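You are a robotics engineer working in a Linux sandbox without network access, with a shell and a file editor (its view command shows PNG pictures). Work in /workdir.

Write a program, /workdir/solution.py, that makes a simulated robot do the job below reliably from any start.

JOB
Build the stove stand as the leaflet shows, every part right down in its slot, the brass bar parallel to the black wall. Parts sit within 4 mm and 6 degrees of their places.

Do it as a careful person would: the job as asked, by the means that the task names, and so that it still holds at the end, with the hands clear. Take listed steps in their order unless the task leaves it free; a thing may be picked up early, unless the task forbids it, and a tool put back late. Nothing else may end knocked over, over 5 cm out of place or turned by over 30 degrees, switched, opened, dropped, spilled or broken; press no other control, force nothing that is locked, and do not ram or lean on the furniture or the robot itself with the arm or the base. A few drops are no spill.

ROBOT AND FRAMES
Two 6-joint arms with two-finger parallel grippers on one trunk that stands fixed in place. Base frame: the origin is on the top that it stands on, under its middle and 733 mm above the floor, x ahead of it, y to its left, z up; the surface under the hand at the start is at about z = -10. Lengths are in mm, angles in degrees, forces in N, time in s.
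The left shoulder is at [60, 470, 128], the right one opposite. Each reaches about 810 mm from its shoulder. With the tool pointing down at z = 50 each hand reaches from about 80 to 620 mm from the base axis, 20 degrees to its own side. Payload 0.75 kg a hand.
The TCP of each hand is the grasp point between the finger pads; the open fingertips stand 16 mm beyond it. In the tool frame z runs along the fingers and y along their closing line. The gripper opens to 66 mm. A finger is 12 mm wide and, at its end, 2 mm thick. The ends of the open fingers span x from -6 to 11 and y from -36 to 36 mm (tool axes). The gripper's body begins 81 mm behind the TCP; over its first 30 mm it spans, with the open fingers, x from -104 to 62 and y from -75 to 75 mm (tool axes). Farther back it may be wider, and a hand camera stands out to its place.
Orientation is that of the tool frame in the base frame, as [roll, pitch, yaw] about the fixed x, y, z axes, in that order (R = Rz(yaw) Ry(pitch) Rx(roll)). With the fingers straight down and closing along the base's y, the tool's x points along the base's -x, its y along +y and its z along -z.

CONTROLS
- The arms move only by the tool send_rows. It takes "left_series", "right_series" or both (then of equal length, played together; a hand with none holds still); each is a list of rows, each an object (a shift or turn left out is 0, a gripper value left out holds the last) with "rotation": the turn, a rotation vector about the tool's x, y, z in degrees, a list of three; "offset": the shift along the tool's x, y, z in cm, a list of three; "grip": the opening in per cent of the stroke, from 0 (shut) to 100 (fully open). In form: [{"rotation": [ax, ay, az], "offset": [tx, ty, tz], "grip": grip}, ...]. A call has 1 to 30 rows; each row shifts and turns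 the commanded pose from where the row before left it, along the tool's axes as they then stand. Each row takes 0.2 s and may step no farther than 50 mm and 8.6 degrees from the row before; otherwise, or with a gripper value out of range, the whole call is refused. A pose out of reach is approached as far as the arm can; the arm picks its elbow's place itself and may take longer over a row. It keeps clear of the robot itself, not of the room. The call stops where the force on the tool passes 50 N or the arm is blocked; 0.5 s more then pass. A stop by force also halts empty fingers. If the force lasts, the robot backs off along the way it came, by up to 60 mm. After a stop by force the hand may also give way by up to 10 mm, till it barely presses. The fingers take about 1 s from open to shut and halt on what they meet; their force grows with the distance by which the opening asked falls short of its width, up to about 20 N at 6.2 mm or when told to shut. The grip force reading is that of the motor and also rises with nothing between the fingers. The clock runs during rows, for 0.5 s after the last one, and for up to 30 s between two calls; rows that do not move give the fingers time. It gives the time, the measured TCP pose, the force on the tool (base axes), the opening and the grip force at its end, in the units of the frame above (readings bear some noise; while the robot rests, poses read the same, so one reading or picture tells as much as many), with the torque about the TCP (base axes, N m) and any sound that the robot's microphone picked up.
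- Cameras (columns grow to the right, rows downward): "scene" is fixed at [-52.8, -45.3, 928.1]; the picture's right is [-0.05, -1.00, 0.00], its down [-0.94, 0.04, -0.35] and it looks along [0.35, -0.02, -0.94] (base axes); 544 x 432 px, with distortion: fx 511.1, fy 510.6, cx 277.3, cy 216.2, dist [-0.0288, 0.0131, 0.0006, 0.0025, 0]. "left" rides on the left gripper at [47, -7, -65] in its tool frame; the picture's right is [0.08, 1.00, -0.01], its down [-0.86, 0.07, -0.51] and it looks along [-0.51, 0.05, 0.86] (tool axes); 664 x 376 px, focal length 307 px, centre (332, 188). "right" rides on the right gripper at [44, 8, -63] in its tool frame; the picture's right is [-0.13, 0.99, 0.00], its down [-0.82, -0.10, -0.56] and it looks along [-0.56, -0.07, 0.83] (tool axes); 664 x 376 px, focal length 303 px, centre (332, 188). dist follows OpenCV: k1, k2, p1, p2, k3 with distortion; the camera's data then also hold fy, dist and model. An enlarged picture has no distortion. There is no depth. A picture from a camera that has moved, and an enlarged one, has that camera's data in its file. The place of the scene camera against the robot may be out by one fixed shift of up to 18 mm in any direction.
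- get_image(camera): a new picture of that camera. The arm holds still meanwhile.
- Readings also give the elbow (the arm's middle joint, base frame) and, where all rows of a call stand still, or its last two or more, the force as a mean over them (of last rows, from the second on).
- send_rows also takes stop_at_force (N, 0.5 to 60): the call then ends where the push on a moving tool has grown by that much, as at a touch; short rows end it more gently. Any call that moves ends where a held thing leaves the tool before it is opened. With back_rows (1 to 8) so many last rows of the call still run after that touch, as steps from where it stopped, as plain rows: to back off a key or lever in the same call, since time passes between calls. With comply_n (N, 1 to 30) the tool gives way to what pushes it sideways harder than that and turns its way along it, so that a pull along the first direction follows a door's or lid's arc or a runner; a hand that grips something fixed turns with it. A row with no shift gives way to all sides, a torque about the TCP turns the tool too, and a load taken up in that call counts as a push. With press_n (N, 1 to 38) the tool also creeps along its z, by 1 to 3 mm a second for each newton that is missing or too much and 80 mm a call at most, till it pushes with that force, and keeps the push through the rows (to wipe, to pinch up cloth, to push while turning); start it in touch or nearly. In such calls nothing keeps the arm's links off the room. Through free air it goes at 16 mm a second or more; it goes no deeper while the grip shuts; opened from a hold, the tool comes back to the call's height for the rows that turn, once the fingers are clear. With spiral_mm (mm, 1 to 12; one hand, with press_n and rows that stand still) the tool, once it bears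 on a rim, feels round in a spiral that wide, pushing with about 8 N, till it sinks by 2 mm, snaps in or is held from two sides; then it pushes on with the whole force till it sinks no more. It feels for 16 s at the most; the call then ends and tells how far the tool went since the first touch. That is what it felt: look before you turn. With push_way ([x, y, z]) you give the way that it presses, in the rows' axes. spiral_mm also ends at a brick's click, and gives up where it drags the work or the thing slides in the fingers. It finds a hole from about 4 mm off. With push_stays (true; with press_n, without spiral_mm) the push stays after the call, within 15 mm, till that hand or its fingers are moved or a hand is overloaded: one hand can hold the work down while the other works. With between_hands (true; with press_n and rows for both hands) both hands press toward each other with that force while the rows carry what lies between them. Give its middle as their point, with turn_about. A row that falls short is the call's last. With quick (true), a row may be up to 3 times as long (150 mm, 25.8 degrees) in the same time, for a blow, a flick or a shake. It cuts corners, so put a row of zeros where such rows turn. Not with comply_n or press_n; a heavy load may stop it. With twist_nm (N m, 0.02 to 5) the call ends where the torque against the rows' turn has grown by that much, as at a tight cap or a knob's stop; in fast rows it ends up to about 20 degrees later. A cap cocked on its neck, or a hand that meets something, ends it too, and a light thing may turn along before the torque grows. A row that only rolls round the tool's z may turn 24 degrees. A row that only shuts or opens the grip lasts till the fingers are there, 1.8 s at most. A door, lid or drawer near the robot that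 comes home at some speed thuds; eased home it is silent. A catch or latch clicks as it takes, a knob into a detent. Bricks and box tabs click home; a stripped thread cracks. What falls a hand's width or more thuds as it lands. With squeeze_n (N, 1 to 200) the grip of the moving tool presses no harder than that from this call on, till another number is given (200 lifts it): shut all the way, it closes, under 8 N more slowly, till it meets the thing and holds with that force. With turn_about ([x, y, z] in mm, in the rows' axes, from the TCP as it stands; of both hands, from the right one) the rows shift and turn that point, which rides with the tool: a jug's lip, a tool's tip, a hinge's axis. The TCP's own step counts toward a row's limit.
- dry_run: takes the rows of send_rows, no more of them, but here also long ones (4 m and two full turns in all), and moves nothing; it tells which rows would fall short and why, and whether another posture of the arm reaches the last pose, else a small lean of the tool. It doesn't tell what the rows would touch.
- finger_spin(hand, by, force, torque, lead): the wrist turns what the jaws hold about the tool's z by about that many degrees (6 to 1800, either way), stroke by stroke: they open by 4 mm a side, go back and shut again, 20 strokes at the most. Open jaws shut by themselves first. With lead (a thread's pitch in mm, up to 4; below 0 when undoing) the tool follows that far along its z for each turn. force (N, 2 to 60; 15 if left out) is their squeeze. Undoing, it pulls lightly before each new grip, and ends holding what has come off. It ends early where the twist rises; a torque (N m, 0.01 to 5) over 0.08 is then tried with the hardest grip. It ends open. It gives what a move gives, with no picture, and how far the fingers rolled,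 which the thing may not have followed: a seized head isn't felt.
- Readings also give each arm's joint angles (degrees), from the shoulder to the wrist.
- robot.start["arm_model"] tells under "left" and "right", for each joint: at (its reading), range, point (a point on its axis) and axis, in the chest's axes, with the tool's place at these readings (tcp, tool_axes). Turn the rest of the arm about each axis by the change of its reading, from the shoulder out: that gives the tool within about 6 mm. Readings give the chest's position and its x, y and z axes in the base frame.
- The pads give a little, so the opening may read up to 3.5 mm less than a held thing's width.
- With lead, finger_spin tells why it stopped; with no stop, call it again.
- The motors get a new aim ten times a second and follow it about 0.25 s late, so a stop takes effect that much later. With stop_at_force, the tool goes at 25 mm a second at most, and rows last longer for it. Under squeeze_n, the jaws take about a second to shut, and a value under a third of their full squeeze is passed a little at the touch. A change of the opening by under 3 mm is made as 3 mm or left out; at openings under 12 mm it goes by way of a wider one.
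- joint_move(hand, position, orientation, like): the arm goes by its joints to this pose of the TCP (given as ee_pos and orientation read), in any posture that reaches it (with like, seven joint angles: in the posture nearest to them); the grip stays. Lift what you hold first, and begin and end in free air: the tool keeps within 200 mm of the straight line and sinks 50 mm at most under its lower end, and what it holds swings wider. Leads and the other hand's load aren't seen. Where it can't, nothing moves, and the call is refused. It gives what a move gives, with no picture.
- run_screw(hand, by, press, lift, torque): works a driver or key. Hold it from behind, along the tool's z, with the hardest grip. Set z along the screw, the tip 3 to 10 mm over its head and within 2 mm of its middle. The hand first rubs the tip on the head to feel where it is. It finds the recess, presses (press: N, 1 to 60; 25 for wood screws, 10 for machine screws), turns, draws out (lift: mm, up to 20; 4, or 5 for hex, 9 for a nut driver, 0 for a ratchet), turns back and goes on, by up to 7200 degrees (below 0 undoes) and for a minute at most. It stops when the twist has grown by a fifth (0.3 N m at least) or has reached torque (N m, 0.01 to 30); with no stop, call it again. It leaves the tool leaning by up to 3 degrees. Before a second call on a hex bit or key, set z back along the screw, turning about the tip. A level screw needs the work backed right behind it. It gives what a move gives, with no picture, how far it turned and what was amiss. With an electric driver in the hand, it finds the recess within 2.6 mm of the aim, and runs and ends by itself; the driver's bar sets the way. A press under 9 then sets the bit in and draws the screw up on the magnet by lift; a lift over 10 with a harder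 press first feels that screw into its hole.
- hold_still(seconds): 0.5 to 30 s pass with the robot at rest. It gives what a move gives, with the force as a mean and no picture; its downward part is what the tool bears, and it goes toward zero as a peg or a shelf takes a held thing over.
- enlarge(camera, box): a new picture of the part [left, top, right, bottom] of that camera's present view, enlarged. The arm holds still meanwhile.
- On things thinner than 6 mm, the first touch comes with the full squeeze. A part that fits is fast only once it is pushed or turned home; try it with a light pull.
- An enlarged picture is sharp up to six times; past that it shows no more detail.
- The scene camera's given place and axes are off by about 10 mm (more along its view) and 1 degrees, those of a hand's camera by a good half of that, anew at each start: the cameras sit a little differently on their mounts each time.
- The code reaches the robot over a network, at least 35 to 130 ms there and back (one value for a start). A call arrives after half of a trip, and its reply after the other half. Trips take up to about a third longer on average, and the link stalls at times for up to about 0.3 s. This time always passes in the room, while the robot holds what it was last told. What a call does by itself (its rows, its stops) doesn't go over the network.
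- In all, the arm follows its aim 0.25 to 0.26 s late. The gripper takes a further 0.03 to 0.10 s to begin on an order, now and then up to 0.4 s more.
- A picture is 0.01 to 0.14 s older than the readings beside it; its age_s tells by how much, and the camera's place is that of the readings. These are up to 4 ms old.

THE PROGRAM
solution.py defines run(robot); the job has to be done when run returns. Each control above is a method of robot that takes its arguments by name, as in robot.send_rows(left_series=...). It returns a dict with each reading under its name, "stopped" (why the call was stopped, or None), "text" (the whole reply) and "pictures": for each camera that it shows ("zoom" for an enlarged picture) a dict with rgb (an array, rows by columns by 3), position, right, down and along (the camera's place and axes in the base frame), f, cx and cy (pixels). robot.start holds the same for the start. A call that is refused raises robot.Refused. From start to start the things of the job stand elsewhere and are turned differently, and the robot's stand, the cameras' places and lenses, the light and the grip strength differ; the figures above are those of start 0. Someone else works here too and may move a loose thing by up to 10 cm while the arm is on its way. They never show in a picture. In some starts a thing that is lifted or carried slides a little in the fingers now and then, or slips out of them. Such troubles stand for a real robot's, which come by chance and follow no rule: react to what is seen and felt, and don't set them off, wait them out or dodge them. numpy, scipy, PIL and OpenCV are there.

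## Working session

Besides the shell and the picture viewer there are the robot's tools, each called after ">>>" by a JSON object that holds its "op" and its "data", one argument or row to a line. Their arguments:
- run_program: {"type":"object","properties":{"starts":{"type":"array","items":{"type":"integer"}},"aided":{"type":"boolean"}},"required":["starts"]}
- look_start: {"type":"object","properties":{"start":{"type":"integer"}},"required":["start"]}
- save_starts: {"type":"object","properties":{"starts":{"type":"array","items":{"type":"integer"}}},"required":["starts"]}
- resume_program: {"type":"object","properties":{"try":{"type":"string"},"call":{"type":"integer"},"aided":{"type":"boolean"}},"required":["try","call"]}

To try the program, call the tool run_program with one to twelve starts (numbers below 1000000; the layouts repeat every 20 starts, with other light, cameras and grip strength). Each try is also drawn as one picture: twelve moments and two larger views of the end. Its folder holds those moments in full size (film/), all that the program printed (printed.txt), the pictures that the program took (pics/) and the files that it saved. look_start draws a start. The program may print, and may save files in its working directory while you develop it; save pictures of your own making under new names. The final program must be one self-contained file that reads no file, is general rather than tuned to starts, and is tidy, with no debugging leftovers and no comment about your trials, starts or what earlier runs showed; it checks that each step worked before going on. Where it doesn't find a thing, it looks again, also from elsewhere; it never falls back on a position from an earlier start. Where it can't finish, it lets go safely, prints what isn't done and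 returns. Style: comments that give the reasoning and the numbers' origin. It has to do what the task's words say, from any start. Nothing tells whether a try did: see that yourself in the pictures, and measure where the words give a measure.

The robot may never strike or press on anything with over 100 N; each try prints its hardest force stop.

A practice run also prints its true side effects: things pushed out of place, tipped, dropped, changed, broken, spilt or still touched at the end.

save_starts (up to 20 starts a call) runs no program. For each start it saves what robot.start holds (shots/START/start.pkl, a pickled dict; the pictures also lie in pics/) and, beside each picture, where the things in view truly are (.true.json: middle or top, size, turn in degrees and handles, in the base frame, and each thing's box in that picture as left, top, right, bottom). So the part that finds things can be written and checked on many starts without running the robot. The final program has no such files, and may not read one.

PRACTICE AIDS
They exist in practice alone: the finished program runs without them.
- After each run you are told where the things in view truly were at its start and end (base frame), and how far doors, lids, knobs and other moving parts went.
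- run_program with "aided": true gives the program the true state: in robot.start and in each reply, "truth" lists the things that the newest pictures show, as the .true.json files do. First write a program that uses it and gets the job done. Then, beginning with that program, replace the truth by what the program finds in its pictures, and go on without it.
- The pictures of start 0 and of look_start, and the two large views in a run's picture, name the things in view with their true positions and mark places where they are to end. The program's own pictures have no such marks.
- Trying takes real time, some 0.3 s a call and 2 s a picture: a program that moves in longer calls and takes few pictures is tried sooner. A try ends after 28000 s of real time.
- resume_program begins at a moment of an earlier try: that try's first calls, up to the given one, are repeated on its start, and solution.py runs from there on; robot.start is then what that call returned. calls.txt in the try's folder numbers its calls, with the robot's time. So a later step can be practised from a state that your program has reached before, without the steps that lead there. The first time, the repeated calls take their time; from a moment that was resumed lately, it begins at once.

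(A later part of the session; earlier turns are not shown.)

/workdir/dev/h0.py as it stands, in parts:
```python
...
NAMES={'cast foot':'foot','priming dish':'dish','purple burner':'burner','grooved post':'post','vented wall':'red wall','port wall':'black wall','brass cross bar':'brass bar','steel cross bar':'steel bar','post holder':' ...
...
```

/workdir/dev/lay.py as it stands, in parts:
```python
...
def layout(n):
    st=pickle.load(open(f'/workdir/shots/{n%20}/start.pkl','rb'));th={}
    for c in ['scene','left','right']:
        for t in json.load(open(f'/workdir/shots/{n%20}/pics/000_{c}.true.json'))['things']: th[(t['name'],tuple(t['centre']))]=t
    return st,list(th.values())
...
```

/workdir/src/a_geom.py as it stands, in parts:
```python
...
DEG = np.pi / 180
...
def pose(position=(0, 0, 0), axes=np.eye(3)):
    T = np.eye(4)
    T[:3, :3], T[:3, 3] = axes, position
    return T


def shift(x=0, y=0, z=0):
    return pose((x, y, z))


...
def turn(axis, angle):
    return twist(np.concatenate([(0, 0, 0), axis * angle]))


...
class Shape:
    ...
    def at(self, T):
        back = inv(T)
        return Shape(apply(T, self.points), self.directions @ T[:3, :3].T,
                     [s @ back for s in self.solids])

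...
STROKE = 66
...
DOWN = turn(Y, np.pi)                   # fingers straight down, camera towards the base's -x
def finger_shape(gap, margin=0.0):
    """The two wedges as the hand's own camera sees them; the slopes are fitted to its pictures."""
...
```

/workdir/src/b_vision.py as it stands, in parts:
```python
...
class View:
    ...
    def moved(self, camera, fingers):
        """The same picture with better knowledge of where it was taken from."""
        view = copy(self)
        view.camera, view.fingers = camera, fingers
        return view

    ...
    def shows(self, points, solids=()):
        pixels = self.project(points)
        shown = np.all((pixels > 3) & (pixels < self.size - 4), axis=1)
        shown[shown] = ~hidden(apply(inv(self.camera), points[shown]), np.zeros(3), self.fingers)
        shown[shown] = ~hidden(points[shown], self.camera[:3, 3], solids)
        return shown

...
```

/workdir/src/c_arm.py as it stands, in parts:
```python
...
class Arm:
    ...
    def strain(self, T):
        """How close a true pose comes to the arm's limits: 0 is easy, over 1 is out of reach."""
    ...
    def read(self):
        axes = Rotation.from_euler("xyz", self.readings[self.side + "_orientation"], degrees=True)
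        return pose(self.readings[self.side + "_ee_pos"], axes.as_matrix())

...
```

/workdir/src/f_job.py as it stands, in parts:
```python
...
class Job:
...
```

```bash
cd /workdir && cat src/f_job.py
```

```text
# ---------------------------------------------------------------- the job

class Thing:
    """A thing on the table, or one that rides on a site: the foot, a holder or a hand."""

    def __init__(self, name, scale, local, site=None):
        self.name, self.scale, self.local, self.site = name, scale, local, site
        self.kind = name.split()[-1]
        self.shape = SHAPES[name].scaled(scale)
        self.height = self.shape.points[:, 2].max()

    def pose(self):
        return self.site.pose() @ self.local if self.site else self.local

    def put(self, T, site):
        self.site, self.local = site, inv(site.pose()) @ T if site else T

    def placed(self):
        return self.shape.at(self.pose())

    def turns(self):
        """The turns after which the thing is as before."""
        count = {"post": 4, "wall": 2, "bar": 2}.get(self.kind, 12)
        return [turn(Z, 2 * np.pi * k / count) for k in range(count)]

    def width(self):
        """Between the fingers."""
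        half = {"post": POST_HALF, "burner": BURNER_RADIUS, "dish": 0.5}.get(self.kind, PLATE_HALF)
        return 2 * half * self.scale

    def grips(self):
        """Poses of the tool in the thing's frame, with a cost. The tool pitches between the pads."""
        s = self.scale
        # Where the fingertips go: along, across, and how far below the top. The dish can be as
        # wide as the gripper opens, so it is taken by its rim. A bar is taken beside its lap.
        spots = {"dish": [(0, j * (DISH_RADIUS - 0.5) * s, 8.5 * s) for j in (-1, 1)],
                 "burner": [(0, 0, 19 * s)], "post": [(0, 0, 26)], "wall": [(0, 0, 28)],
                 "bar": [(i * 18, 0, 10.5 * s) for i in (-1, 1)]}[self.kind]
        for (x, y, depth), pitch in product(spots, (0, 8, -8, 16, -16, 24, -24, 32, -32)):
            grip = (shift(x, y, self.height - depth) @ turn(Y, pitch * DEG) @ DOWN
                    @ pose(-FINGERTIP))
            yield ((pitch - 3) / 25) ** 2, grip


EASY_REACH = 580        # from the shoulder to the wrist, with the elbow still bent by 36 degrees
Plan = namedtuple("Plan", "cost arm part grip seat")


class Job:
    def __init__(self, robot):
        readings = dict(robot.start)
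        self.arms = [Arm(robot, side, readings) for side in ("left", "right")]
        self.things, self.fixtures = [], list(ROBOT_STANDS)
        self.foot, self.scale, self.table = None, 1.0, -5.0

    def other(self, arm):
        return self.arms[arm is self.arms[0]]

    def on(self, site):
        return [thing for thing in self.things if thing.site is site]

    # ---- keeping clear

    def hand(self, arm):
        """The gripper with what it holds, in the tool frame."""
        return sum((part.shape.at(part.local) for part in self.on(arm)), gripper_shape(arm.gap()))

    def obstacles(self, *without):
        return self.fixtures + [thing.placed() for thing in self.things
                                if thing not in without and thing.site not in self.arms]

    def room(self, shape, obstacles):
        """How far a shape stays from the table and from the obstacles, up to 30 mm."""
        return min(shape.points[:, 2].min() - self.table, distance(shape, obstacles))

    def travel(self, arm, goal):
        """Takes the hand through free air to a pose, going as high as it has to."""
        start, hand, partner = arm.pose(), self.hand(arm), self.other(arm)
        obstacles = self.obstacles() + [self.hand(partner).at(partner.pose())]
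        enough = min(22, *(self.room(hand.at(T), obstacles) - 2 for T in (start, goal)))
        routes = []
        for height in (0, 150, 200, 250, 300):
            route = [arm.within_reach(shift(z=height - T[2, 3]) @ T)
                     for T in (start, goal) if T[2, 3] < height] + [goal]
            knots = [arm.inverse(T) for T in [start] + route]
            rooms = [self.room(hand.at(arm.forward(q)), obstacles) for a, b in zip(knots, knots[1:])
                     for q in np.linspace(a, b, 2 + int(abs(b - a) @ JOINT_LEVERS / 25))]
            routes.append((min(rooms), route))
            if min(rooms) >= enough and min(rooms[3:-3], default=22) >= 22:
                break
        room, route = max(routes[::-1], key=lambda r: min(r[0], enough))
        note("travel", arm.side, len(routes), room)
        if not arm.swing(*route) and not arm.swing(goal):
            raise Trouble(f"the {arm.side} arm was stopped on its way")

    def park(self, arm):
        if norm(arm.pose()[:3, 3] - arm.folded()[:3, 3]) > 40:
            self.travel(arm, arm.folded())

    # ---- planning

    def ease(self, arm, T, rise, hand, obstacles):
        """The cost of working at a tool pose that is reached from straight above."""
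        strain = max(arm.strain(T), arm.strain(shift(z=rise) @ T))
        if strain > 1:
            return np.inf
        room = self.room(hand.at(T), obstacles)
        body = self.room(GRIPPER_BODY.at(T), obstacles)
        if room < 0 or body < 5:
            return np.inf
        return 2 * strain ** 2 + max(0, 1 - body / 30) + 0.3 * (arm.inverse(T)[5] / np.pi) ** 2

    def plan(self, parts, seat):
        """The easiest way to bring one of the parts to a seat on the foot."""
        hand = gripper_shape(min(STROKE, parts[0].width() + 12))
        turns, rise = parts[0].turns(), max(42, ENTRY[parts[0].kind] * self.scale + 20)
        everything = dict(zip(self.things, map(Thing.placed, self.things)))
        best = Plan(np.inf, *[None] * 4)
        for (cost, grip), arm, part in product(parts[0].grips(), self.arms, parts):
            if cost >= best.cost:
                continue
            obstacles = self.fixtures + [v for k, v in everything.items() if k is not part]
            picks = [self.ease(arm, part.pose() @ R @ grip, 52, hand, obstacles) for R in turns]
            if cost + min(picks) >= best.cost:
                continue
            puts = [self.ease(arm, self.foot.pose() @ seat @ R @ grip, rise, hand, obstacles)
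                    for R in turns]
            if cost + min(picks) + min(puts) < best.cost:
                before, after = turns[np.argmin(picks)], turns[np.argmin(puts)]
                best = Plan(cost + min(picks) + min(puts), arm, part, before @ grip,
                            seat @ after @ inv(before))
        if best.arm is None:
            raise Trouble(f"no arm can bring the {parts[0].name} to its place")
        return best

    # ---- looking

    def look(self, arm, things, margin=12):
        view = arm.look(np.vstack([thing.placed().points for thing in things]), margin)
        partner = self.other(arm)
        view.fingers += gripper_shape(partner.gap()).at(inv(view.camera) @ partner.pose()).solids
        return view

    def fit(self, thing, sigma, views, without=None):
        """Fits a thing together with the parts that sit in it."""
        riders = [part for part in self.on(thing) if part is not without]
        shape = sum((part.shape.at(part.local).thinned(3) for part in riders), thing.shape)
        cover = [planes for other in self.things if other is not thing and other not in riders
                 for planes in other.placed().solids]
        fit = Fit(shape, thing.pose(), sigma, views, cover)
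        show(thing.name, fit)
        return fit

    def locate(self, arm, part):
        """Measures a part that is about to be picked, as this arm sees it."""
        base = part.site or part
        fit = self.fit(base, spread(6, 6, 3, .6, .6, 1.5 if part.site else .01), [self.look(arm, [base, part], 20)])
        base.put(fit.pose, None)
        if part.site:
            part.put(self.fit(part, PLAY[part.kind], [self.look(arm, [part])]).pose, part.site)

    def watch(self, plan):
        """Sends the free hand to where it sees the part over its seat, and a plate not edge-on."""
        arm, part = self.other(plan.arm), plan.part
        mouth = self.foot.pose() @ shift(z=ENTRY[part.kind] * self.scale + 5) @ plan.seat
        busy = gripper_shape(20).at(mouth @ plan.grip)
        points = apply(mouth, part.shape.points[::5])
        target = apply(mouth, part.height / 2 * Z)
        obstacles = self.obstacles(part) + [busy]
        cover = [planes for shape in obstacles for planes in shape.solids]

        def merit(T):
            eye = (T @ arm.mount)[:3, 3]
            if arm.strain(T) > 0.9 or self.room(gripper_shape(STROKE).at(T), obstacles) < 30:
                return -np.inf
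            view = arm.lens.moved(T @ arm.mount, finger_shape(STROKE, 3).at(inv(arm.mount)).solids)
            facing = abs(unit(eye - target) @ mouth[:3, 1]) if len(part.turns()) == 2 else 1
            return (view.shows(points, cover).mean() + min(facing, 0.55)
                    + 0.5 * view.shows(self.foot.placed().points[::5]).mean())

        middle = (target + self.foot.pose()[:3, 3] + 100 * Z) / 2
        choices = [arm.viewpoint(middle, 340, lean, heading)
                   for lean, heading in product((42, 30, 18), (0, -25, 25, -50, 50))]
        best = max(choices + [arm.folded(45)], key=merit)
        note("watch", merit(best), merit(arm.pose()))
        if merit(best) > merit(arm.pose()) + 0.15:
            self.travel(arm, best)

    def both_views(self, arm, part):
        """A picture from each hand, both placed by the stand as the first one sees it."""
        foot, views = self.foot, []
        for eye in (arm, self.other(arm)):
            view = self.look(eye, [foot, part, *self.on(foot)])
            fit = self.fit(foot, spread(2.5, 2.5, 1.5, .3, .3, .8), [view], without=part)
            if eye is arm:
                foot.put(fit.pose, None)
            view.camera = foot.pose() @ inv(fit.pose) @ view.camera
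            views.append(view)
        return views

    def mouth(self, part, seat, views):
        """The pose, in the foot's frame, at which a part begins to enter its seat."""
        mouth = shift(z=ENTRY[part.kind] * self.scale) @ seat
        if part.kind == "wall":
            # The posts lean a little in their sockets, so the wall goes by their tops.
            tops = []
            for post in self.on(self.foot):
                if post.kind == "post" and abs((inv(seat) @ post.local)[1, 3]) < 20:
                    post.put(self.fit(post, spread(.3, .3, .3, .7, .7, 1), views).pose, self.foot)
                    tops.append(apply(inv(mouth) @ post.local, post.height * Z))
            a, b = sorted(tops, key=lambda top: top[0])
            note("tops", a, b)
            mouth = mouth @ pose((a + b) / 2) @ turn(Z, np.arctan2(*(b - a)[1::-1]))
        if part.kind == "burner":
            dish, = (thing for thing in self.on(self.foot) if thing.kind == "dish")
            mouth[:2, 3] = dish.local[:2, 3]
        return mouth

    # ---- handling

    def pick(self, plan):
        _, arm, part, grip, _ = plan
        clear = part.height - apply(grip, FINGERTIP)[2] + 6     # fingertips just over its top
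        arm.open_to(STROKE)
        self.travel(arm, shift(z=clear + 20) @ part.pose() @ grip)
        arm.reach(shift(z=clear + 14) @ part.pose() @ grip)
        self.locate(arm, part)
        goal = part.pose() @ grip
        arm.open_to(part.width() + 13)
        arm.reach(shift(z=clear) @ goal, 0.4)
        note("pre", d6(inv(shift(z=clear) @ goal) @ arm.pose()), arm.lead / DEG)
        arm.lower((arm.pose() - goal)[2, 3])
        note("at", d6(inv(goal) @ arm.pose()))
        arm.open_to(0)
        note("shut", d6(inv(goal) @ arm.pose()), arm.gap(), part.width())
        part.put(part.pose(), arm)
        arm.lift(34)
        note("lifted", d6(inv(goal) @ arm.pose()), arm.gap())

    def place(self, plan):
        _, arm, part, grip, seat = plan
        s, entry = self.scale, ENTRY[part.kind] * self.scale
        mouth = shift(z=entry) @ seat

        def hover(height):
            return self.foot.pose() @ shift(z=height) @ mouth @ inv(part.local)

        def offset():
            return inv(self.foot.pose() @ mouth) @ part.pose()

        def misfit():
            reach, along, across = SLACK[part.kind]
            ends = np.outer((-reach, reach), X) * s
            return abs((apply(offset(), ends) - ends)[:, :2] / (along, across)).max()

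        self.watch(plan)
        self.travel(arm, hover(15))
        arm.reach(hover(7))
        sigma = spread(2, 2, 2, 2, 2, 2 if len(part.turns()) < 5 else .01)
        for attempt in range(8):
            views = self.both_views(arm, part)
            part.put(self.fit(part, sigma, views).pose, arm)
            note("grip", d6(grip @ part.local))
            mouth = self.mouth(part, seat, views)
            arm.align(hover(4), part.local[:3, 3], misfit)
            before = d6(offset())
            arm.lower(offset()[2, 3] + 7)
            inside = offset()[2, 3] < -3.3
            note("ENTRY", part.kind, inside, before, d6(offset()), arm.readings[arm.side + "_contact_force"])
            if inside:
                break
            arm.lift(10)
        else:
            raise Trouble(f"the {part.name} doesn't go in")
        for _ in range(4):
            left = offset()[2, 3] + entry
            if left > 0:
                arm.lower(left + 4, 45)
                note("down", d6(offset()), entry, arm.readings[arm.side + "_contact_force"])
            if offset()[2, 3] + entry < 2 or offset()[2, 3] + entry > left - 1:
                break
        arm.open_to(part.width() + 16)
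        part.put(self.foot.pose() @ seat, self.foot)
        arm.lift(42)
        arm.open_to(STROKE)
        fit = self.fit(part, PLAY[part.kind], self.both_views(arm, part))
        part.put(fit.pose, self.foot)
        note("SEATED", part.name, d6(inv(seat) @ part.local))

    # ---- sliding the foot

    def stretch(self, foot, steps):
        """By how many mm the farthest of some seats overtaxes the arm that fetches its part."""
        result, pitch = -np.inf, 20 * DEG
        for name, seat in steps:
            part = self.supply(name)[0]
            arm = min(self.arms, key=lambda arm: norm(part.pose()[:3, 3] - arm.shoulder))
            top = apply(foot @ seat, (ENTRY[part.kind] * self.scale + part.height + 10) * Z)
            ways = np.array([(foot @ seat @ R)[:3, 0] for R in part.turns()])
            wrists = top + arm.links[2] * (np.cos(pitch) * Z + np.sin(pitch) * ways)
            result = max(result, norm(wrists - arm.shoulder, axis=1).min() - EASY_REACH)
        return result

    def hook(self, arm, foot, socket):
        """The tool's pose with the shut fingers in a socket, as deep as their wedge allows."""
        T = turn(Z, arm.bearing(apply(foot, socket))) @ DOWN
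        T = arm.within_reach(pose(apply(foot, socket)) @ T, 0.3)
        return pose(apply(foot, socket), T[:3, :3]) @ pose(-FINGERTIP)

    def best_drag(self, steps):
        """The straight pull at a socket that helps most: the socket, and the foot's poses."""
        s, start = self.scale, self.foot.pose()
        obstacles = self.obstacles(self.foot, *self.on(self.foot))
        outline = bulk(rectangle(75 * s, 75 * s, 5), rectangle(75 * s, 75 * s, 12))
        margin = min(15, distance(outline.at(start), obstacles) - 1)
        options = []
        for (i, j), angle in product(CORNERS, np.arange(0, 360, 15) * DEG):
            socket = np.array([i * SOCKET_OFFSET, j * SOCKET_OFFSET, FOOT_TOP - 11]) * s
            step, path = 10 * np.array([np.cos(angle), np.sin(angle), 0]), [start]
            while len(path) < 20:
                # A flat thing that is pulled at one point swings round behind it like a trailer.
                point = apply(path[-1], socket)
                lever = (point - path[-1][:3, 3]) * (1, 1, 0)
                swing = np.cross(lever, step)[2] / ((90 * s) ** 2 + lever @ lever)
                path = path + [pose(step) @ about(point, turn(Z, swing)) @ path[-1]]
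                if distance(outline.at(path[-1]), obstacles) < margin:
                    break
                options.append((max(self.stretch(path[-1], steps), -12) + 0.5 * len(path), socket, path))
        return min(options, key=lambda option: option[0], default=(np.inf, None, None))

    def bring_foot_in_reach(self, steps):
        """Slides the foot, which is too heavy to lift, till both arms can work all over it."""
        foot = self.foot
        for _ in range(5):
            now = self.stretch(foot.pose(), steps)
            note("stretch", now)
            if now < 8:
                return
            then, socket, path = self.best_drag(steps)
            note("DRAG", now, then, socket, path and d6(inv(path[0]) @ path[-1]))
            if then > now - 5:
                return
            path = path[:9]     # the forecast is rough, so look again after 80 mm
            arm = min(self.arms, key=lambda arm: norm(apply(path[0], socket) - arm.shoulder))
            self.park(self.other(arm))
            self.travel(arm, shift(z=50) @ self.hook(arm, path[0], socket))
            foot.put(self.fit(foot, spread(4, 4, 2, .4, .4, 1), [self.look(arm, [foot])]).pose, None)
            hooks = [self.hook(arm, foot.pose() @ inv(path[0]) @ T, socket) for T in path]
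            arm.open_to(0)
            arm.reach(shift(z=17) @ hooks[0])
            arm.align(shift(z=17) @ hooks[0], FINGERTIP, lambda: norm((arm.pose() - hooks[0])[:2, 3]) / 2)
            arm.lower((arm.pose() - hooks[0])[2, 3])
            arm.drag(hooks[1:])
            moved = (apply(arm.pose(), FINGERTIP) - apply(path[-1], socket)) * (1, 1, 0)
            foot.put(pose(moved) @ path[-1], None)
            arm.lift(50)
            arm.open_to(STROKE)
            self.travel(arm, arm.within_reach(arm.viewpoint(foot.pose()[:3, 3], 290, 10)))
            foot.put(self.fit(foot, spread(8, 8, 2, .4, .4, 7), [self.look(arm, [foot], 30)]).pose, None)

    # ---- the leaflet's steps

    def supply(self, name):
        return [t for t in self.things if t.name == name and t.site is not self.foot]

    def steps(self):
        """The leaflet's steps, as a part's name and its seat in the foot's frame."""
        s, foot = self.scale, self.foot.pose()
        sides = [turn(Z, k * 90 * DEG) for k in range(4)]

        def far_first(seats, arm):
            return sorted(seats, key=lambda seat: -norm((foot @ seat)[:3, 3] - arm.shoulder))

        posts = [R @ shift(SOCKET_OFFSET * s, SOCKET_OFFSET * s, SOCKET_FLOOR * s) for R in sides]
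        front, *rest = sorted(sides, key=lambda R: (foot @ R)[0, 1])
        wall = shift(0, SOCKET_OFFSET * s, FOOT_TOP * s)
        bar = front @ shift(z=(FOOT_TOP + WALL_HEIGHT - NOTCH_DEPTH) * s)
        return [("dish", shift(z=RECESS_FLOOR * s)),
                ("burner", shift(z=(RECESS_FLOOR + DISH_FLOOR) * s)),
                *(("post", seat) for seat in far_first(posts, self.arms[0])),
                *(("red wall", seat) for seat in far_first([R @ wall for R in rest], self.arms[1])),
                ("black wall", front @ wall), ("brass bar", bar), ("steel bar", bar @ sides[1])]

    def assemble(self, steps):
        while steps:
            name, seat = steps[0]
            checkpoint(self, name, steps=steps)
            if name == "post" and len(self.supply(name)) == 4:
                self.bring_foot_in_reach(steps)
            plan = self.plan(self.supply(name), seat)
            note("PLAN", name, plan.arm.side, plan.cost, np.arccos(-plan.grip[2, 2]) / DEG)
            self.park(self.other(plan.arm)) if plan.part.site is None else self.watch(plan)
            self.pick(plan)
            self.place(plan)
            steps = steps[1:]
```

```bash
cd /workdir && cat dev/h0.py dev/x5.py dev/t3.py dev/lay.py dev/x1.py
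```

```text
# ---- dev harness
import pickle, time, os
np.set_printoptions(precision=2,suppress=True,linewidth=220)
NAMES={'cast foot':'foot','priming dish':'dish','purple burner':'burner','grooved post':'post','vented wall':'red wall','port wall':'black wall','brass cross bar':'brass bar','steel cross bar':'steel bar','post holder':'post holder','plate holder':'plate holder','leaflet':'leaflet'}
def tpose(t): return shift(t['centre'][0],t['centre'][1],t['foot_top_z'][0])@turn(Z,t['yaw']*DEG)
CALLS=[0]
def note(*a):
    with open('log.txt','a') as f: print(f'[{CALLS[0]}]',*[round(float(x),2) if isinstance(x,(float,np.floating)) else x for x in a],file=f)
def d6(T): return untwist(T)/spread(*[1]*6)
def show(tag,fit):
    note(tag,d6(inv(fit.guess)@fit.pose),'sup',fit.support,fit.count,'err',fit.error/spread(*[1]*6))
    os.makedirs('ov',exist_ok=True)
    pl=fit.shape.at(fit.pose)
    for i,v in enumerate(fit.views):
        im=v.rgb.copy();ok=v.shows(pl.points,pl.solids+fit.cover)
        for u in v.project(pl.points[ok]).round().astype(int): im[u[1],u[0]]=(0,255,0)
        cv2.putText(im,f'{CALLS[0]} {tag} {fit.support:.2f}',(3,14),0,.5,(0,0,255),1)
        cv2.imwrite(f'ov/{CALLS[0]:04d}_{tag.replace(" ","_")}{i}.png',im[...,::-1])
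class Wrap:
    def __init__(s,r): s._r=r;s.start=r.start;s.Refused=r.Refused
    def __getattr__(s,n):
        def f(**k):
            CALLS[0]+=1;r=getattr(s._r,n)(**k)
            if r.get('stopped') or 'short' in r['text'] or 'sound' in r['text'] or 'heard' in r['text']: note('REPLY',r.get('stopped'),[l for l in r['text'].split('\n') if not l.startswith(('left_','right_','chest','t:','left joints','right joints'))])
            for t in r.get('truth') or []:
                k=t['name'];c=np.r_[t['centre'],t['tilt']]
                if k not in('grooved post','vented wall','leaflet'):
                    if k in TRUTH and norm(TRUTH[k]-c)>8 and max(c[2],TRUTH[k][2])<30: note('TRUTHMOVE',k,TRUTH[k],c,t['yaw'])
                    TRUTH[k]=c
            return r
        return f
TRUTH={}
def flat(job):
    A={a:a.side for a in job.arms}
    ref=lambda x:None if x is None else A[x] if x in A else job.things.index(x)
    return dict(calls=CALLS[0],rd={k:v for k,v in job.arms[0].readings.items()},arms=[{k:getattr(a,k) for k in('calibration','aim','lead','mount')} for a in job.arms],
      things=[(t.name,t.scale,t.local,ref(t.site)) for t in job.things],fx=[(f.points,f.directions,f.solids) for f in job.fixtures],scale=job.scale,table=job.table)
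def checkpoint(job,tag,**extra):
    note('CHECKPOINT',tag);pickle.dump(dict(flat(job),extra=extra),open(f'ck{CALLS[0]}.pkl','wb'))
def restore(robot,path):
    d=pickle.load(open(path,'rb'));w=Wrap(robot);w.start=dict(pickle.load(open(os.path.dirname(path)+'/start.pkl','rb')));job=Job(w);CALLS[0]=d['calls']
    pickle.dump(w.start,open('start.pkl','wb'))
    job.arms[0].readings.update(d['rd'])
    for a,s in zip(job.arms,d['arms']): a.__dict__.update(s)
    job.things=[Thing(n,s,l) for n,s,l,_ in d['things']]
    for t,(*_,r) in zip(job.things,d['things']): t.site=None if r is None else job.things[r] if isinstance(r,int) else job.arms[r=='right']
    job.fixtures=[Shape(*f) for f in d['fx']];job.scale,job.table=d['scale'],d['table'];job.foot=[t for t in job.things if t.name=='foot'][0]
    return job,d['extra']
def truth_job(robot):
    pickle.dump(robot.start,open('start.pkl','wb'))
    job=Job(Wrap(robot));arms=job.arms
    tr=robot.start['truth'];t=[t for t in tr if t['name']=='cast foot'][0];F=tpose(t);s=t['size'][0]/150
    for a in arms:a.reset_aim();a.swing(a.folded())
    sight=[];shape=SHAPES['foot'].scaled(s)
    for a in arms:
        vs=[a.look()];a.swing(a.folded(45));vs.append(a.look());calibrate_mount(a,vs)
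        G=F;sig=spread(15,15,15,3,3,3)
        for args in((330,10,0,0),(330,35,0,0),(260,20,40,0),(220,5,0,80),(220,5,0,-80),(260,20,-40,0)):
            a.swing(a.within_reach(a.viewpoint(F[:3,3]+Z*24,*args)));v=a.look();f=Fit(shape,G,sig,[v],trials=4000)
            if f.support>.7: sight.append((a,a.joints(),inv(v.camera)@f.pose));G=f.pose;sig=spread(8,8,8,2,2,2)
        a.swing(a.folded(45),a.folded())
    L,k=calibrate_joints(arms,sight,F);s*=k;job.scale=s;job.table=L[2,3];note('cal',d6(inv(F)@L),k*100)
    job.foot=Thing('foot',s,L);job.things=[job.foot];D=pose(L[:3,3]-F[:3,3]);H={}
    for t in sorted(tr,key=lambda t:'holder' not in t['name']):
        n=NAMES[t['name']]
        if n=='foot':continue
        if n=='leaflet':
            w,d,h=t['size'];T=tpose(t);ls=[rectangle(w/2,d/2,0),rectangle(w/2,1,h,0,d/2)];job.fixtures.append(Shape.drawn(ls,[solid(*ls)],15).at(T));continue
        th=Thing(n,s,D@tpose(t));job.things.append(th);H[n]=th
        if th.kind in('post','wall','bar'): th.put(th.pose(),H['post holder' if th.kind=='post' else 'plate holder'])
    return job
def run(robot):
    job=truth_job(robot)
    try: job.assemble(job.steps());print('done')
    except Trouble as e: print(e)
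# offline planning on the true layouts
import sys,glob
exec(''.join(open(f).read() for f in sorted(glob.glob('/workdir/src/*.py')))+open('/workdir/dev/h0.py').read()+open('/workdir/dev/lay.py').read())
note=lambda *a:None
for n in (map(int,sys.argv[1:]) if sys.argv[1:] else range(20)):
    st,tr=layout(n)
    class Rb: start=st
    job=Job(Rb);t=[t for t in tr if t['name']=='cast foot'][0];s=job.scale=t['size'][0]/150;job.foot=Thing('foot',s,tpose(t));job.table=tpose(t)[2,3];job.things=[job.foot]
    for t in tr:
        k=NAMES[t['name']]
        if k=='leaflet': w,d,h=t['size'];job.fixtures.append(bulk(rectangle(w/2,d/2,0),rectangle(w/2,1,h,0,d/2)).at(tpose(t)))
        elif k!='foot': job.things.append(Thing(k,s,tpose(t)))
    steps=job.steps();o=f'{n}: ';t0=time.time()
    try:
      while steps:
        name,seat=steps[0]
        if len(steps)==10:
            for _ in range(5):
                now=job.stretch(job.foot.pose(),steps);o+=f'[{now:.0f}]'
                if now<8:break
                then,so,path=job.best_drag(steps)
                if then>now-5:break
                job.foot.put(path[:9][-1],None)
            o+=str(job.foot.pose()[:2,3].round())
        p=job.plan(job.supply(name),seat);p.part.put(job.foot.pose()@p.seat,job.foot);steps=steps[1:]
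        o+=f" {p.arm.side[0]}{np.arcsin(p.grip[2,0])/DEG:.0f}/{p.cost:.1f}"
    except (Trouble,IndexError) as e:o+=' '+str(e)
    print(o,f'{time.time()-t0:.0f}s')
import json,pickle
def layout(n):
    st=pickle.load(open(f'/workdir/shots/{n%20}/start.pkl','rb'));th={}
    for c in ['scene','left','right']:
        for t in json.load(open(f'/workdir/shots/{n%20}/pics/000_{c}.true.json'))['things']: th[(t['name'],tuple(t['centre']))]=t
    return st,list(th.values())
NAMES={'cast foot':'foot','priming dish':'dish','purple burner':'burner','grooved post':'post','vented wall':'red wall','port wall':'black wall','brass cross bar':'brass bar','steel cross bar':'steel bar','post holder':'post holder','plate holder':'plate holder','leaflet':'leaflet'}
def tpose(t): return shift(t['centre'][0],t['centre'][1],t['foot_top_z'][0])@turn(Z,t['yaw']*DEG)
def run(robot):
    rd=dict(robot.start);arms=[Arm(robot,h,rd) for h in('left','right')]
    tr=robot.start['truth'];t=[t for t in tr if t['name']=='cast foot'][0];F=tpose(t);s=t['size'][0]/150
    for a in arms:a.swing(a.folded())
    keep=[];sight=[]
    shape=SHAPES['foot'].scaled(s)
    for a in arms:
        vs=[]
        for sw,lean in((10,0),(45,10),(75,-5),(100,-25),(45,-25)):
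            ok=a.swing(a.folded(sw,lean));vs.append(a.look());keep.append((a.side,'survey',a.joints(),vs[-1]));note(a.side,sw,ok,a.strain(a.folded(sw,lean)))
        calibrate_mount(a,vs[:3])
        G=F;sig=spread(15,15,15,3,3,3)
        for args in((330,10,0,0),(330,35,0,0),(260,20,40,0),(220,5,0,80),(200,-10,0,0),(220,5,0,-80),(260,20,-40,0),(170,15,0,0)):
            T=a.within_reach(a.viewpoint(F[:3,3]+Z*24,*args))
            if a.strain(T)>1: note('skip',args);continue
            ok=a.swing(T);v=a.look();f=Fit(shape,G,sig,[v],trials=4000)
            note(args,ok,a.strain(T),d6(inv(F)@f.pose),f.support,f.count)
            keep.append((a.side,'cal',a.joints(),v))
            if f.support>.7: sight.append((a,a.joints(),inv(v.camera)@f.pose));G=f.pose;sig=spread(8,8,8,2,2,2)
        a.swing(a.folded(45),a.folded())
    t0=time.time();L,k=calibrate_joints(arms,sight,F)
    print('foot',d6(inv(F)@L),round(k,4),round(time.time()-t0,1))
    A={a.side:a for a in arms}
    pickle.dump(dict(start=robot.start,cal={h:(a.calibration,a.mount) for h,a in A.items()},foot=L,s=s*k,
       views=[(h,tag,q,dict(rgb=v.rgb,f=v.f,cx=v.centre[0]+.5,cy=v.centre[1]+.5)) for h,tag,q,v in keep]),open('survey.pkl','wb'))
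```

```bash
cd /workdir && sed -i 's/arm.reach(shift(z=clear) @ goal, 0.4)/arm.reach(shift(z=clear) @ goal)/' src/f_job.py && cat tab.py && python3 tab.py
```

```text
import json,pickle,numpy as np
for s in range(20):
    d=pickle.load(open(f'shots/{s}/start.pkl','rb'))
    th={}
    for c in ['scene','left','right']:
        for t in json.load(open(f'shots/{s}/pics/000_{c}.true.json'))['things']:
            th[(t['name'],tuple(t['centre']))]=t
    p=d['pictures']['scene']
    print('==',s,'cam',p['position'],p['f'],p['rgb'].shape,'L',d['left_ee_pos'],d['left_orientation'][2],'R',d['right_ee_pos'],d['right_orientation'][2], d['arm_model']['left']['point'][1])
    seen=set()
    o=[]
    for k,t in th.items():
        if t['name'] in seen: continue
        seen.add(t['name'])
        if t['name'] in('steel cross bar','port wall'):continue
        o.append(f"{t['name'].split()[-1] if 'holder' not in t['name'] else t['name'][:3]+'H'} {[int(v) for v in t['centre']]} {[int(v) for v in t['size']]} {int(t['yaw'])}".replace(', ',','))
    print('  '+'; '.join(o))
== 0 cam [-52.8 -45.3 928.1] 511.1 (432, 544, 3) L [350.7, 34.0, 203.2] 179.7 R [353.9, -219.6, 205.2] -179.8 [60.0, 470.0, 0.0]
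  foot [267,-64,1] [131,131,21] 10; dish [171,223,-3] [51,51,14] 68; burner [170,85,6] [46,46,31] 158; post [365,222,36] [16,16,81] 96; wall [348,-411,26] [82,2,61] 164; bar [394,-252,10] [112,2,19] 164; leaflet [538,54,115] [366,182,249] -91; plaH [371,-331,-1] [201,131,17] -106; posH [371,156,0] [183,52,19] -84
== 1 cam [154.7 207.  971.6] 434.3 (432, 544, 3) L [351.1, 34.6, 207.6] 179.8 R [331.0, -253.0, 254.6] -179.8 [60.0, 470.0, 0.0]
  foot [421,-88,5] [172,172,27] -92; dish [223,110,0] [66,66,18] 136; burner [201,9,12] [61,61,41] 35; post [403,249,51] [21,21,106] 97; wall [257,-464,38] [108,2,80] 163; bar [321,-257,18] [146,3,25] 163; posH [413,163,4] [240,69,25] -83; plaH [289,-360,3] [263,172,23] -107; leaflet [693,9,134] [482,218,286] -104
== 2 cam [-136.4 -150.7 1276. ] 550.8 (432, 544, 3) L [361.5, 207.9, 212.9] 179.8 R [318.5, -149.8, 212.9] 180.0 [60.0, 470.0, 0.0]
  foot [270,16,8] [154,154,25] 4; dish [509,213,4] [59,59,16] -127; burner [225,238,15] [54,54,37] 58; post [392,328,50] [18,18,95] -11; wall [266,-334,38] [96,2,72] -167; bar [223,-145,20] [131,3,23] -167; posH [368,255,7] [215,61,23] -108; plaH [245,-240,6] [235,154,20] -77; leaflet [575,-70,128] [417,191,264] -103
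== 3 cam [-14.  -55.  970.1] 436.1 (432, 544, 3) L [322.3, 143.2, 270.9] 179.7 R [272.0, -95.7, 268.8] -179.8 [60.0, 470.0, 0.0]
  foot [225,63,10] [152,152,24] 76; dish [286,240,6] [59,59,16] -148; burner [365,-65,16] [54,54,37] 161; post [420,236,51] [18,18,94] 149; wall [228,-330,39] [95,2,71] 166; bar [276,-143,21] [130,3,22] 166; posH [409,213,9] [213,61,22] -115; plaH [252,-236,8] [233,152,20] -104; leaflet [648,28,136] [436,218,276] -112
== 4 cam [ 91.9 -20.9 986.8] 433.0 (432, 544, 3) L [325.4, 133.2, 206.3] 179.7 R [320.7, -145.3, 232.1] -179.8 [60.0, 470.0, 0.0]
  foot [233,3,3] [141,141,23] -176; dish [430,11,-1] [54,54,15] -2; burner [227,182,8] [50,50,34] -29; post [328,344,41] [17,17,87] 101; wall [246,-305,30] [88,2,66] 148; bar [340,-153,13] [120,2,21] 148; posH [341,275,2] [197,56,21] -79; plaH [293,-229,1] [216,141,19] -122; leaflet [579,-78,124] [410,184,266] -100
== 5 cam [-143.6 -461.2  769.1] 531.6 (432, 544, 3) L [294.6, 195.9, 285.5] 179.9 R [342.5, -82.4, 211.1] -179.6 [60.0, 470.0, 0.0]
  foot [185,61,8] [145,145,23] -69; dish [164,254,4] [56,56,15] 169; burner [355,39,13] [51,51,35] -81; post [377,327,47] [17,17,90] 77; wall [267,-311,36] [91,2,68] 166; bar [312,-134,18] [124,2,21] 166; plaH [289,-222,6] [222,145,19] -104; posH [360,257,7] [203,58,21] -103; leaflet [586,136,125] [386,180,258] -93
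== 6 cam [2.000e-01 2.000e+01 9.491e+02] 424.8 (432, 544, 3) L [382.3, 165.6, 208.7] 179.7 R [322.7, -143.6, 236.7] -179.8 [60.0, 470.0, 0.0]
  foot [276,18,5] [153,153,24] 22; dish [388,102,1] [59,59,16] 10; burner [150,275,11] [54,54,37] -116; post [348,326,46] [18,18,95] 104; wall [414,-363,34] [96,2,71] -143; bar [299,-207,16] [130,3,22] -143; posH [366,252,4] [214,61,22] -76; plaH [356,-285,3] [234,153,20] -53; leaflet [699,-8,140] [481,191,294] -77
== 7 cam [ 130.4  390.6 1006.9] 487.2 (432, 544, 3) L [343.6, 76.9, 213.9] 179.7 R [370.0, -192.9, 215.0] -179.8 [60.0, 470.0, 0.0]
  foot [193,-54,11] [162,162,26] -167; dish [317,187,6] [63,63,17] -123; burner [576,395,17] [57,57,39] -70; post [452,181,54] [19,19,100] 104; wall [425,-332,42] [101,2,76] 5; bar [405,-128,22] [138,3,24] -174; plaH [415,-230,8] [248,162,22] -84; posH [480,105,9] [227,65,24] -70; leaflet [673,-62,131] [471,201,267] -100
== 8 cam [ 59.9  36.6 916.5] 535.8 (432, 544, 3) L [351.4, 282.8, 270.8] 179.9 R [341.8, -84.6, 212.1] -179.7 [60.0, 470.0, 0.0]
  foot [340,83,9] [133,133,21] 101; dish [214,203,6] [51,51,14] -167; burner [253,351,14] [47,47,32] 162; post [427,334,45] [16,16,82] 78; wall [383,-238,35] [83,2,62] -178; bar [377,-70,19] [113,2,19] -178; plaH [380,-154,7] [203,133,18] -88; posH [413,269,8] [186,53,19] -102; leaflet [595,59,116] [363,182,235] -80
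== 9 cam [ -6.6 109.6 957.9] 480.5 (432, 544, 3) L [362.8, 205.6, 215.6] 179.7 R [321.5, -144.4, 215.0] -179.7 [60.0, 470.0, 0.0]
  foot [213,-1,11] [138,138,22] -172; dish [361,-5,7] [53,53,15] -85; burner [267,259,16] [49,49,33] -93; post [398,334,48] [17,17,86] 87; wall [306,-318,37] [87,2,64] -168; bar [269,-147,21] [118,2,20] -168; posH [395,265,10] [193,55,20] -93; plaH [287,-232,9] [212,138,18] -78; leaflet [558,-17,130] [403,182,260] -95
== 10 cam [-282.  -597.7  433.8] 546.7 (432, 544, 3) L [324.1, 138.8, 210.0] 179.6 R [332.5, -116.3, 210.0] -179.7 [60.0, 470.0, 0.0]
  foot [285,-26,6] [134,134,21] -69; dish [157,220,2] [52,52,14] 36; burner [120,23,11] [47,47,32] 19; post [367,311,42] [16,16,83] 79; wall [144,-344,32] [84,2,62] -179; bar [140,-175,15] [114,2,20] -179; leaflet [512,-115,118] [386,189,246] -101; posH [359,245,5] [187,54,20] -97; plaH [142,-260,4] [205,134,18] -89
== 11 cam [212.6 197.7 994.9] 455.1 (432, 544, 3) L [344.5, 72.4, 206.3] 179.7 R [303.5, -181.4, 283.7] -179.8 [60.0, 470.0, 0.0]
  foot [439,-70,3] [150,150,24] -114; dish [205,181,-1] [58,58,16] -153; burner [465,371,9] [53,53,36] 177; post [569,194,44] [18,18,93] 152; wall [399,-416,32] [94,2,70] -175; bar [383,-226,14] [128,3,22] -175; posH [530,130,2] [211,60,22] -121; plaH [391,-321,1] [231,150,20] -85; leaflet [725,-10,118] [405,208,254] -94
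== 12 cam [-264.   473.   734.7] 435.6 (432, 544, 3) L [294.6, 195.5, 283.5] 179.8 R [344.4, -72.7, 207.0] -179.7 [60.0, 470.0, 0.0]
  foot [240,3,4] [140,140,22] 105; dish [-50,280,1] [54,54,15] 109; burner [107,-4,10] [49,49,34] -16; post [226,343,42] [17,17,87] 93; wall [374,-293,31] [88,2,65] -152; bar [290,-137,15] [119,2,21] -152; leaflet [474,98,125] [370,171,264] -75; plaH [332,-215,3] [214,140,19] -62; posH [230,274,3] [196,56,21] -87
== 13 cam [-17.7   8.5 998.6] 498.4 (432, 544, 3) L [339.2, 96.2, 241.3] 179.8 R [367.4, -195.9, 207.8] -179.9 [60.0, 470.0, 0.0]
  foot [408,-60,5] [141,141,22] -93; dish [224,-74,1] [54,54,15] -83; burner [271,376,10] [50,50,34] -78; post [254,275,43] [17,17,87] 179; wall [405,-414,32] [88,2,66] 169; bar [440,-239,15] [120,2,21] 169; plaH [423,-326,3] [215,141,19] -101; posH [255,204,4] [197,56,21] -89; leaflet [617,11,120] [390,192,253] -92
== 14 cam [ -59.5   96.4 1068.1] 358.5 (432, 544, 3) L [395.8, 470.8, 265.1] 179.9 R [368.2, -437.9, 270.7] -179.9 [60.0, 470.0, 0.0]
  foot [216,-110,8] [151,151,24] 34; dish [372,-136,4] [58,58,16] 53; burner [444,-51,14] [53,53,36] -9; post [283,196,49] [18,18,94] -12; wall [235,-540,37] [95,2,70] 169; bar [271,-352,19] [129,3,22] 169; plaH [253,-446,6] [231,151,20] -101
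== 15 cam [ -906.2 -1119.7  1585.1] 573.1 (432, 544, 3) L [323.8, 139.1, 216.2] 179.7 R [278.9, -74.9, 274.2] -179.8 [60.0, 470.0, 0.0]
  foot [270,73,12] [148,148,24] 98; dish [503,-16,8] [57,57,16] -6; burner [205,347,18] [52,52,36] -174; post [476,346,52] [18,18,92] -172; wall [548,-392,40] [93,2,69] -151; bar [457,-229,23] [126,2,22] -151; posH [489,273,11] [207,59,22] -80; leaflet [706,84,129] [408,217,257] -101; plaH [503,-311,10] [227,148,20] -61
== 16 cam [-125.   144.9 1316.1] 556.3 (432, 544, 3) L [322.4, 142.8, 235.9] 179.7 R [310.2, -168.0, 243.9] -179.7 [60.0, 470.0, 0.0]
  foot [360,-19,11] [169,169,27] 80; dish [365,411,6] [65,65,18] -5; burner [197,299,17] [60,60,41] -39; post [418,293,56] [20,20,105] 82; wall [198,-359,43] [106,2,79] 152; bar [297,-169,23] [144,3,25] 152; posH [404,210,10] [237,68,25] -99; plaH [247,-264,8] [259,169,23] -118; leaflet [687,-159,135] [471,217,276] -101
== 17 cam [-333.7  435.8  577.5] 573.1 (432, 544, 3) L [300.3, 290.7, 266.9] 179.9 R [288.2, -15.6, 230.2] -179.8 [60.0, 470.0, 0.0]
  foot [370,126,6] [146,146,23] -167; dish [231,152,2] [56,56,16] 112; burner [183,319,12] [52,52,35] 11; post [273,416,45] [17,17,90] 93; wall [323,-254,34] [91,2,68] -168; bar [284,-73,16] [124,2,21] -168; posH [283,344,5] [204,58,21] -82; plaH [303,-163,4] [224,146,19] -78; leaflet [606,26,135] [401,212,283] -78
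== 18 cam [-56.4  49.6 950.3] 497.5 (432, 544, 3) L [369.2, 194.1, 210.8] 179.8 R [333.5, -114.9, 250.3] -179.8 [60.0, 470.0, 0.0]
  foot [297,5,7] [136,136,22] 167; dish [219,399,3] [53,53,15] -112; burner [107,228,12] [48,48,33] -51; post [369,271,44] [16,16,85] 157; wall [281,-306,33] [85,2,64] -168; bar [247,-136,17] [116,2,20] -168; posH [340,209,6] [191,55,20] -115; leaflet [586,133,120] [385,172,248] -88; plaH [264,-221,5] [209,136,18] -78
== 19 cam [-315.9 -953.9 1302.1] 545.3 (432, 544, 3) L [333.2, 114.1, 240.3] 179.7 R [316.3, -155.1, 233.4] -179.8 [60.0, 470.0, 0.0]
  foot [331,6,7] [149,149,24] 158; dish [180,70,3] [58,58,16] 142; burner [318,395,13] [53,53,36] 136; post [376,308,47] [18,18,92] 89; wall [261,-337,36] [93,2,70] -170; bar [228,-151,18] [127,2,22] -170; plaH [245,-244,5] [228,149,20] -80; posH [375,234,6] [209,60,22] -91; leaflet [596,-36,131] [400,173,271] -83
```

```bash
cd /workdir && cat > dev/cov.py <<'EOF'
import sys,glob
exec(''.join(open(f).read() for f in sorted(glob.glob('/workdir/src/*.py')))+open('/workdir/dev/h0.py').read()+open('/workdir/dev/lay.py').read())
for n in range(20):
    st,tr=layout(n); print(n,[(NAMES[t['name']],t['tilt']) for t in tr if t['tilt']>1], [ (st['pictures'][h]['f'],st['pictures'][h]['rgb'].shape[:2]) for h in('left','right')], set(t['name'] for t in tr)-set(NAMES))
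st,tr=layout(0)
class Rb: start=st
job=Job(Rb)
def post(a,swing,lean,radius,h=180):
    return pose(a.shoulder) @ turn(Z, -a.outward * swing * DEG) @ shift(radius, 0, h) @ turn(Y, -lean * DEG) @ DOWN
xs=np.arange(700,-151,-50);ys=np.arange(650,-651,-25)
P=np.array([(x,y,0) for x in xs for y in ys],float)
for S in ([(0,10,260),(35,10,260),(70,0,220),(105,0,180)],[(-15,0,180),(25,0,180),(60,0,180),(120,0,180),(20,10,400),(50,10,420)]):
    c=np.zeros(len(P),int)
    for a in job.arms:
        for s in S:
            T=post(a,*s);print(round(a.strain(T),2),end=' ')
            v=a.lens.moved(T@a.mount,finger_shape(STROKE,3).at(inv(a.mount)).solids)
            c+=v.shows(P)&(norm(P-v.camera[:3,3],axis=1)<800)
    print()
    for x,r in zip(xs,c.reshape(len(xs),-1)): print(f'{x:5d}',''.join(str(k) if k else '.' for k in r))
d=pickle.load(open('runs/010_start21/survey.pkl','rb'));print([(v[1],v[3]['rgb'].shape,v[3]['f']) for v in d['views'][:7]])
EOF
python3 dev/cov.py
```

```text
0 [('black wall', 3)] [(307.4, (376, 664)), (303.2, (376, 664))] set()
1 [('black wall', 3)] [(318.5, (376, 664)), (281.5, (376, 664))] set()
2 [('black wall', 3)] [(317.2, (376, 664)), (319.0, (376, 664))] set()
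3 [] [(303.4, (376, 664)), (264.4, (376, 664))] set()
4 [('black wall', 3)] [(272.0, (376, 664)), (256.3, (376, 664))] set()
5 [] [(301.2, (376, 664)), (300.4, (376, 664))] set()
6 [] [(262.8, (376, 664)), (275.7, (376, 664))] set()
7 [] [(289.1, (376, 664)), (307.3, (376, 664))] set()
8 [('black wall', 3)] [(279.4, (376, 664)), (258.8, (376, 664))] set()
9 [('black wall', 3)] [(265.6, (376, 664)), (273.0, (376, 664))] set()
10 [('black wall', 3)] [(279.4, (376, 664)), (260.6, (376, 664))] set()
11 [('black wall', 3)] [(270.2, (376, 664)), (256.0, (376, 664))] set()
12 [('black wall', 3)] [(253.6, (376, 664)), (276.6, (376, 664))] set()
13 [] [(287.7, (376, 664)), (274.3, (376, 664))] set()
14 [] [(273.1, (376, 664)), (309.6, (376, 664))] set()
15 [] [(255.6, (376, 664)), (288.6, (376, 664))] set()
16 [] [(252.0, (376, 664)), (295.7, (376, 664))] set()
17 [('black wall', 3)] [(297.9, (376, 664)), (308.8, (376, 664))] set()
18 [('black wall', 3)] [(268.7, (376, 664)), (286.4, (376, 664))] set()
19 [('black wall', 3)] [(310.4, (376, 664)), (256.7, (376, 664))] set()
0 0 0 0 0 0 0 0 
  700 12222111111111.11112222222222222221111111111111122221
  650 1122222111111.1212223222222222222221122.1111111222221
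  600 11222222211111221122333222322223222112211111122222211
  550 .122222222211222322233344322343222222222111222222221.
  500 .122222222332234433333333332233333333422232222222221.
  450 11222222233333444333333322334233333344433333222222111
  400 11111222233334444333443333223344443344443333222111111
  350 1111111112334445554434333222233343334433222..11111111
  300 ...........2333444444444333233444444443221...........
  250 ...........1223344444454444444455443332221...........
  200 ..........11133333345544444444434433332111...........
  150 ..........112244444443445443333334444432211..........
  100 ............12333333333333333333333332211............
   50 ............12233333332222222223333322211............
    0 ............12223333333222222233333222211............
  -50 ............2222233333333222233333222222.............
 -100 ............2222223333333323333332222222.............
 -150 ...........11222221222333344333311112222.............
0 0 0 0 0 0 0 0 0 0 0 0 
  700 22222211112344444443333345664233333444444322111222222
  650 22222222244344444444333356665333334444444334222222222
  600 22222222444344444445433555555543444444444344422222222
  550 22222223444444444455556664445555554444443344332222222
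  500 21112233333333445566777666666677775544332333332111111
  450 22211222222232245667656666666666676541112222222211222
  400 22222323222333333356445556665443344433223222332222222
  350 22222233333333344433333344444333223444333333332222222
  300 22222223333334444343335566666544332233443333322222222
  250 11222222233333333445554455654444445333222222222221111
  200 1111111111222222444444555555654444443322221.....11111
  150 11..........13344444443211112344444432221............
  100 .............122223322111....1122222221..............
   50 .............122222221.........12222211..............
    0 ............1111233333332222223222221111.............
  -50 ...........12222233333333322333333222222.............
 -100 ..........1112222233333333443333322222221............
 -150 ..........11122222223322222222222222222211...........
[('survey', (376, 664, 3), 303.9), ('survey', (376, 664, 3), 303.9), ('survey', (376, 664, 3), 303.9), ('survey', (376, 664, 3), 303.9), ('survey', (376, 664, 3), 303.9), ('cal', (376, 664, 3), 303.9), ('cal', (376, 664, 3), 303.9)]
```

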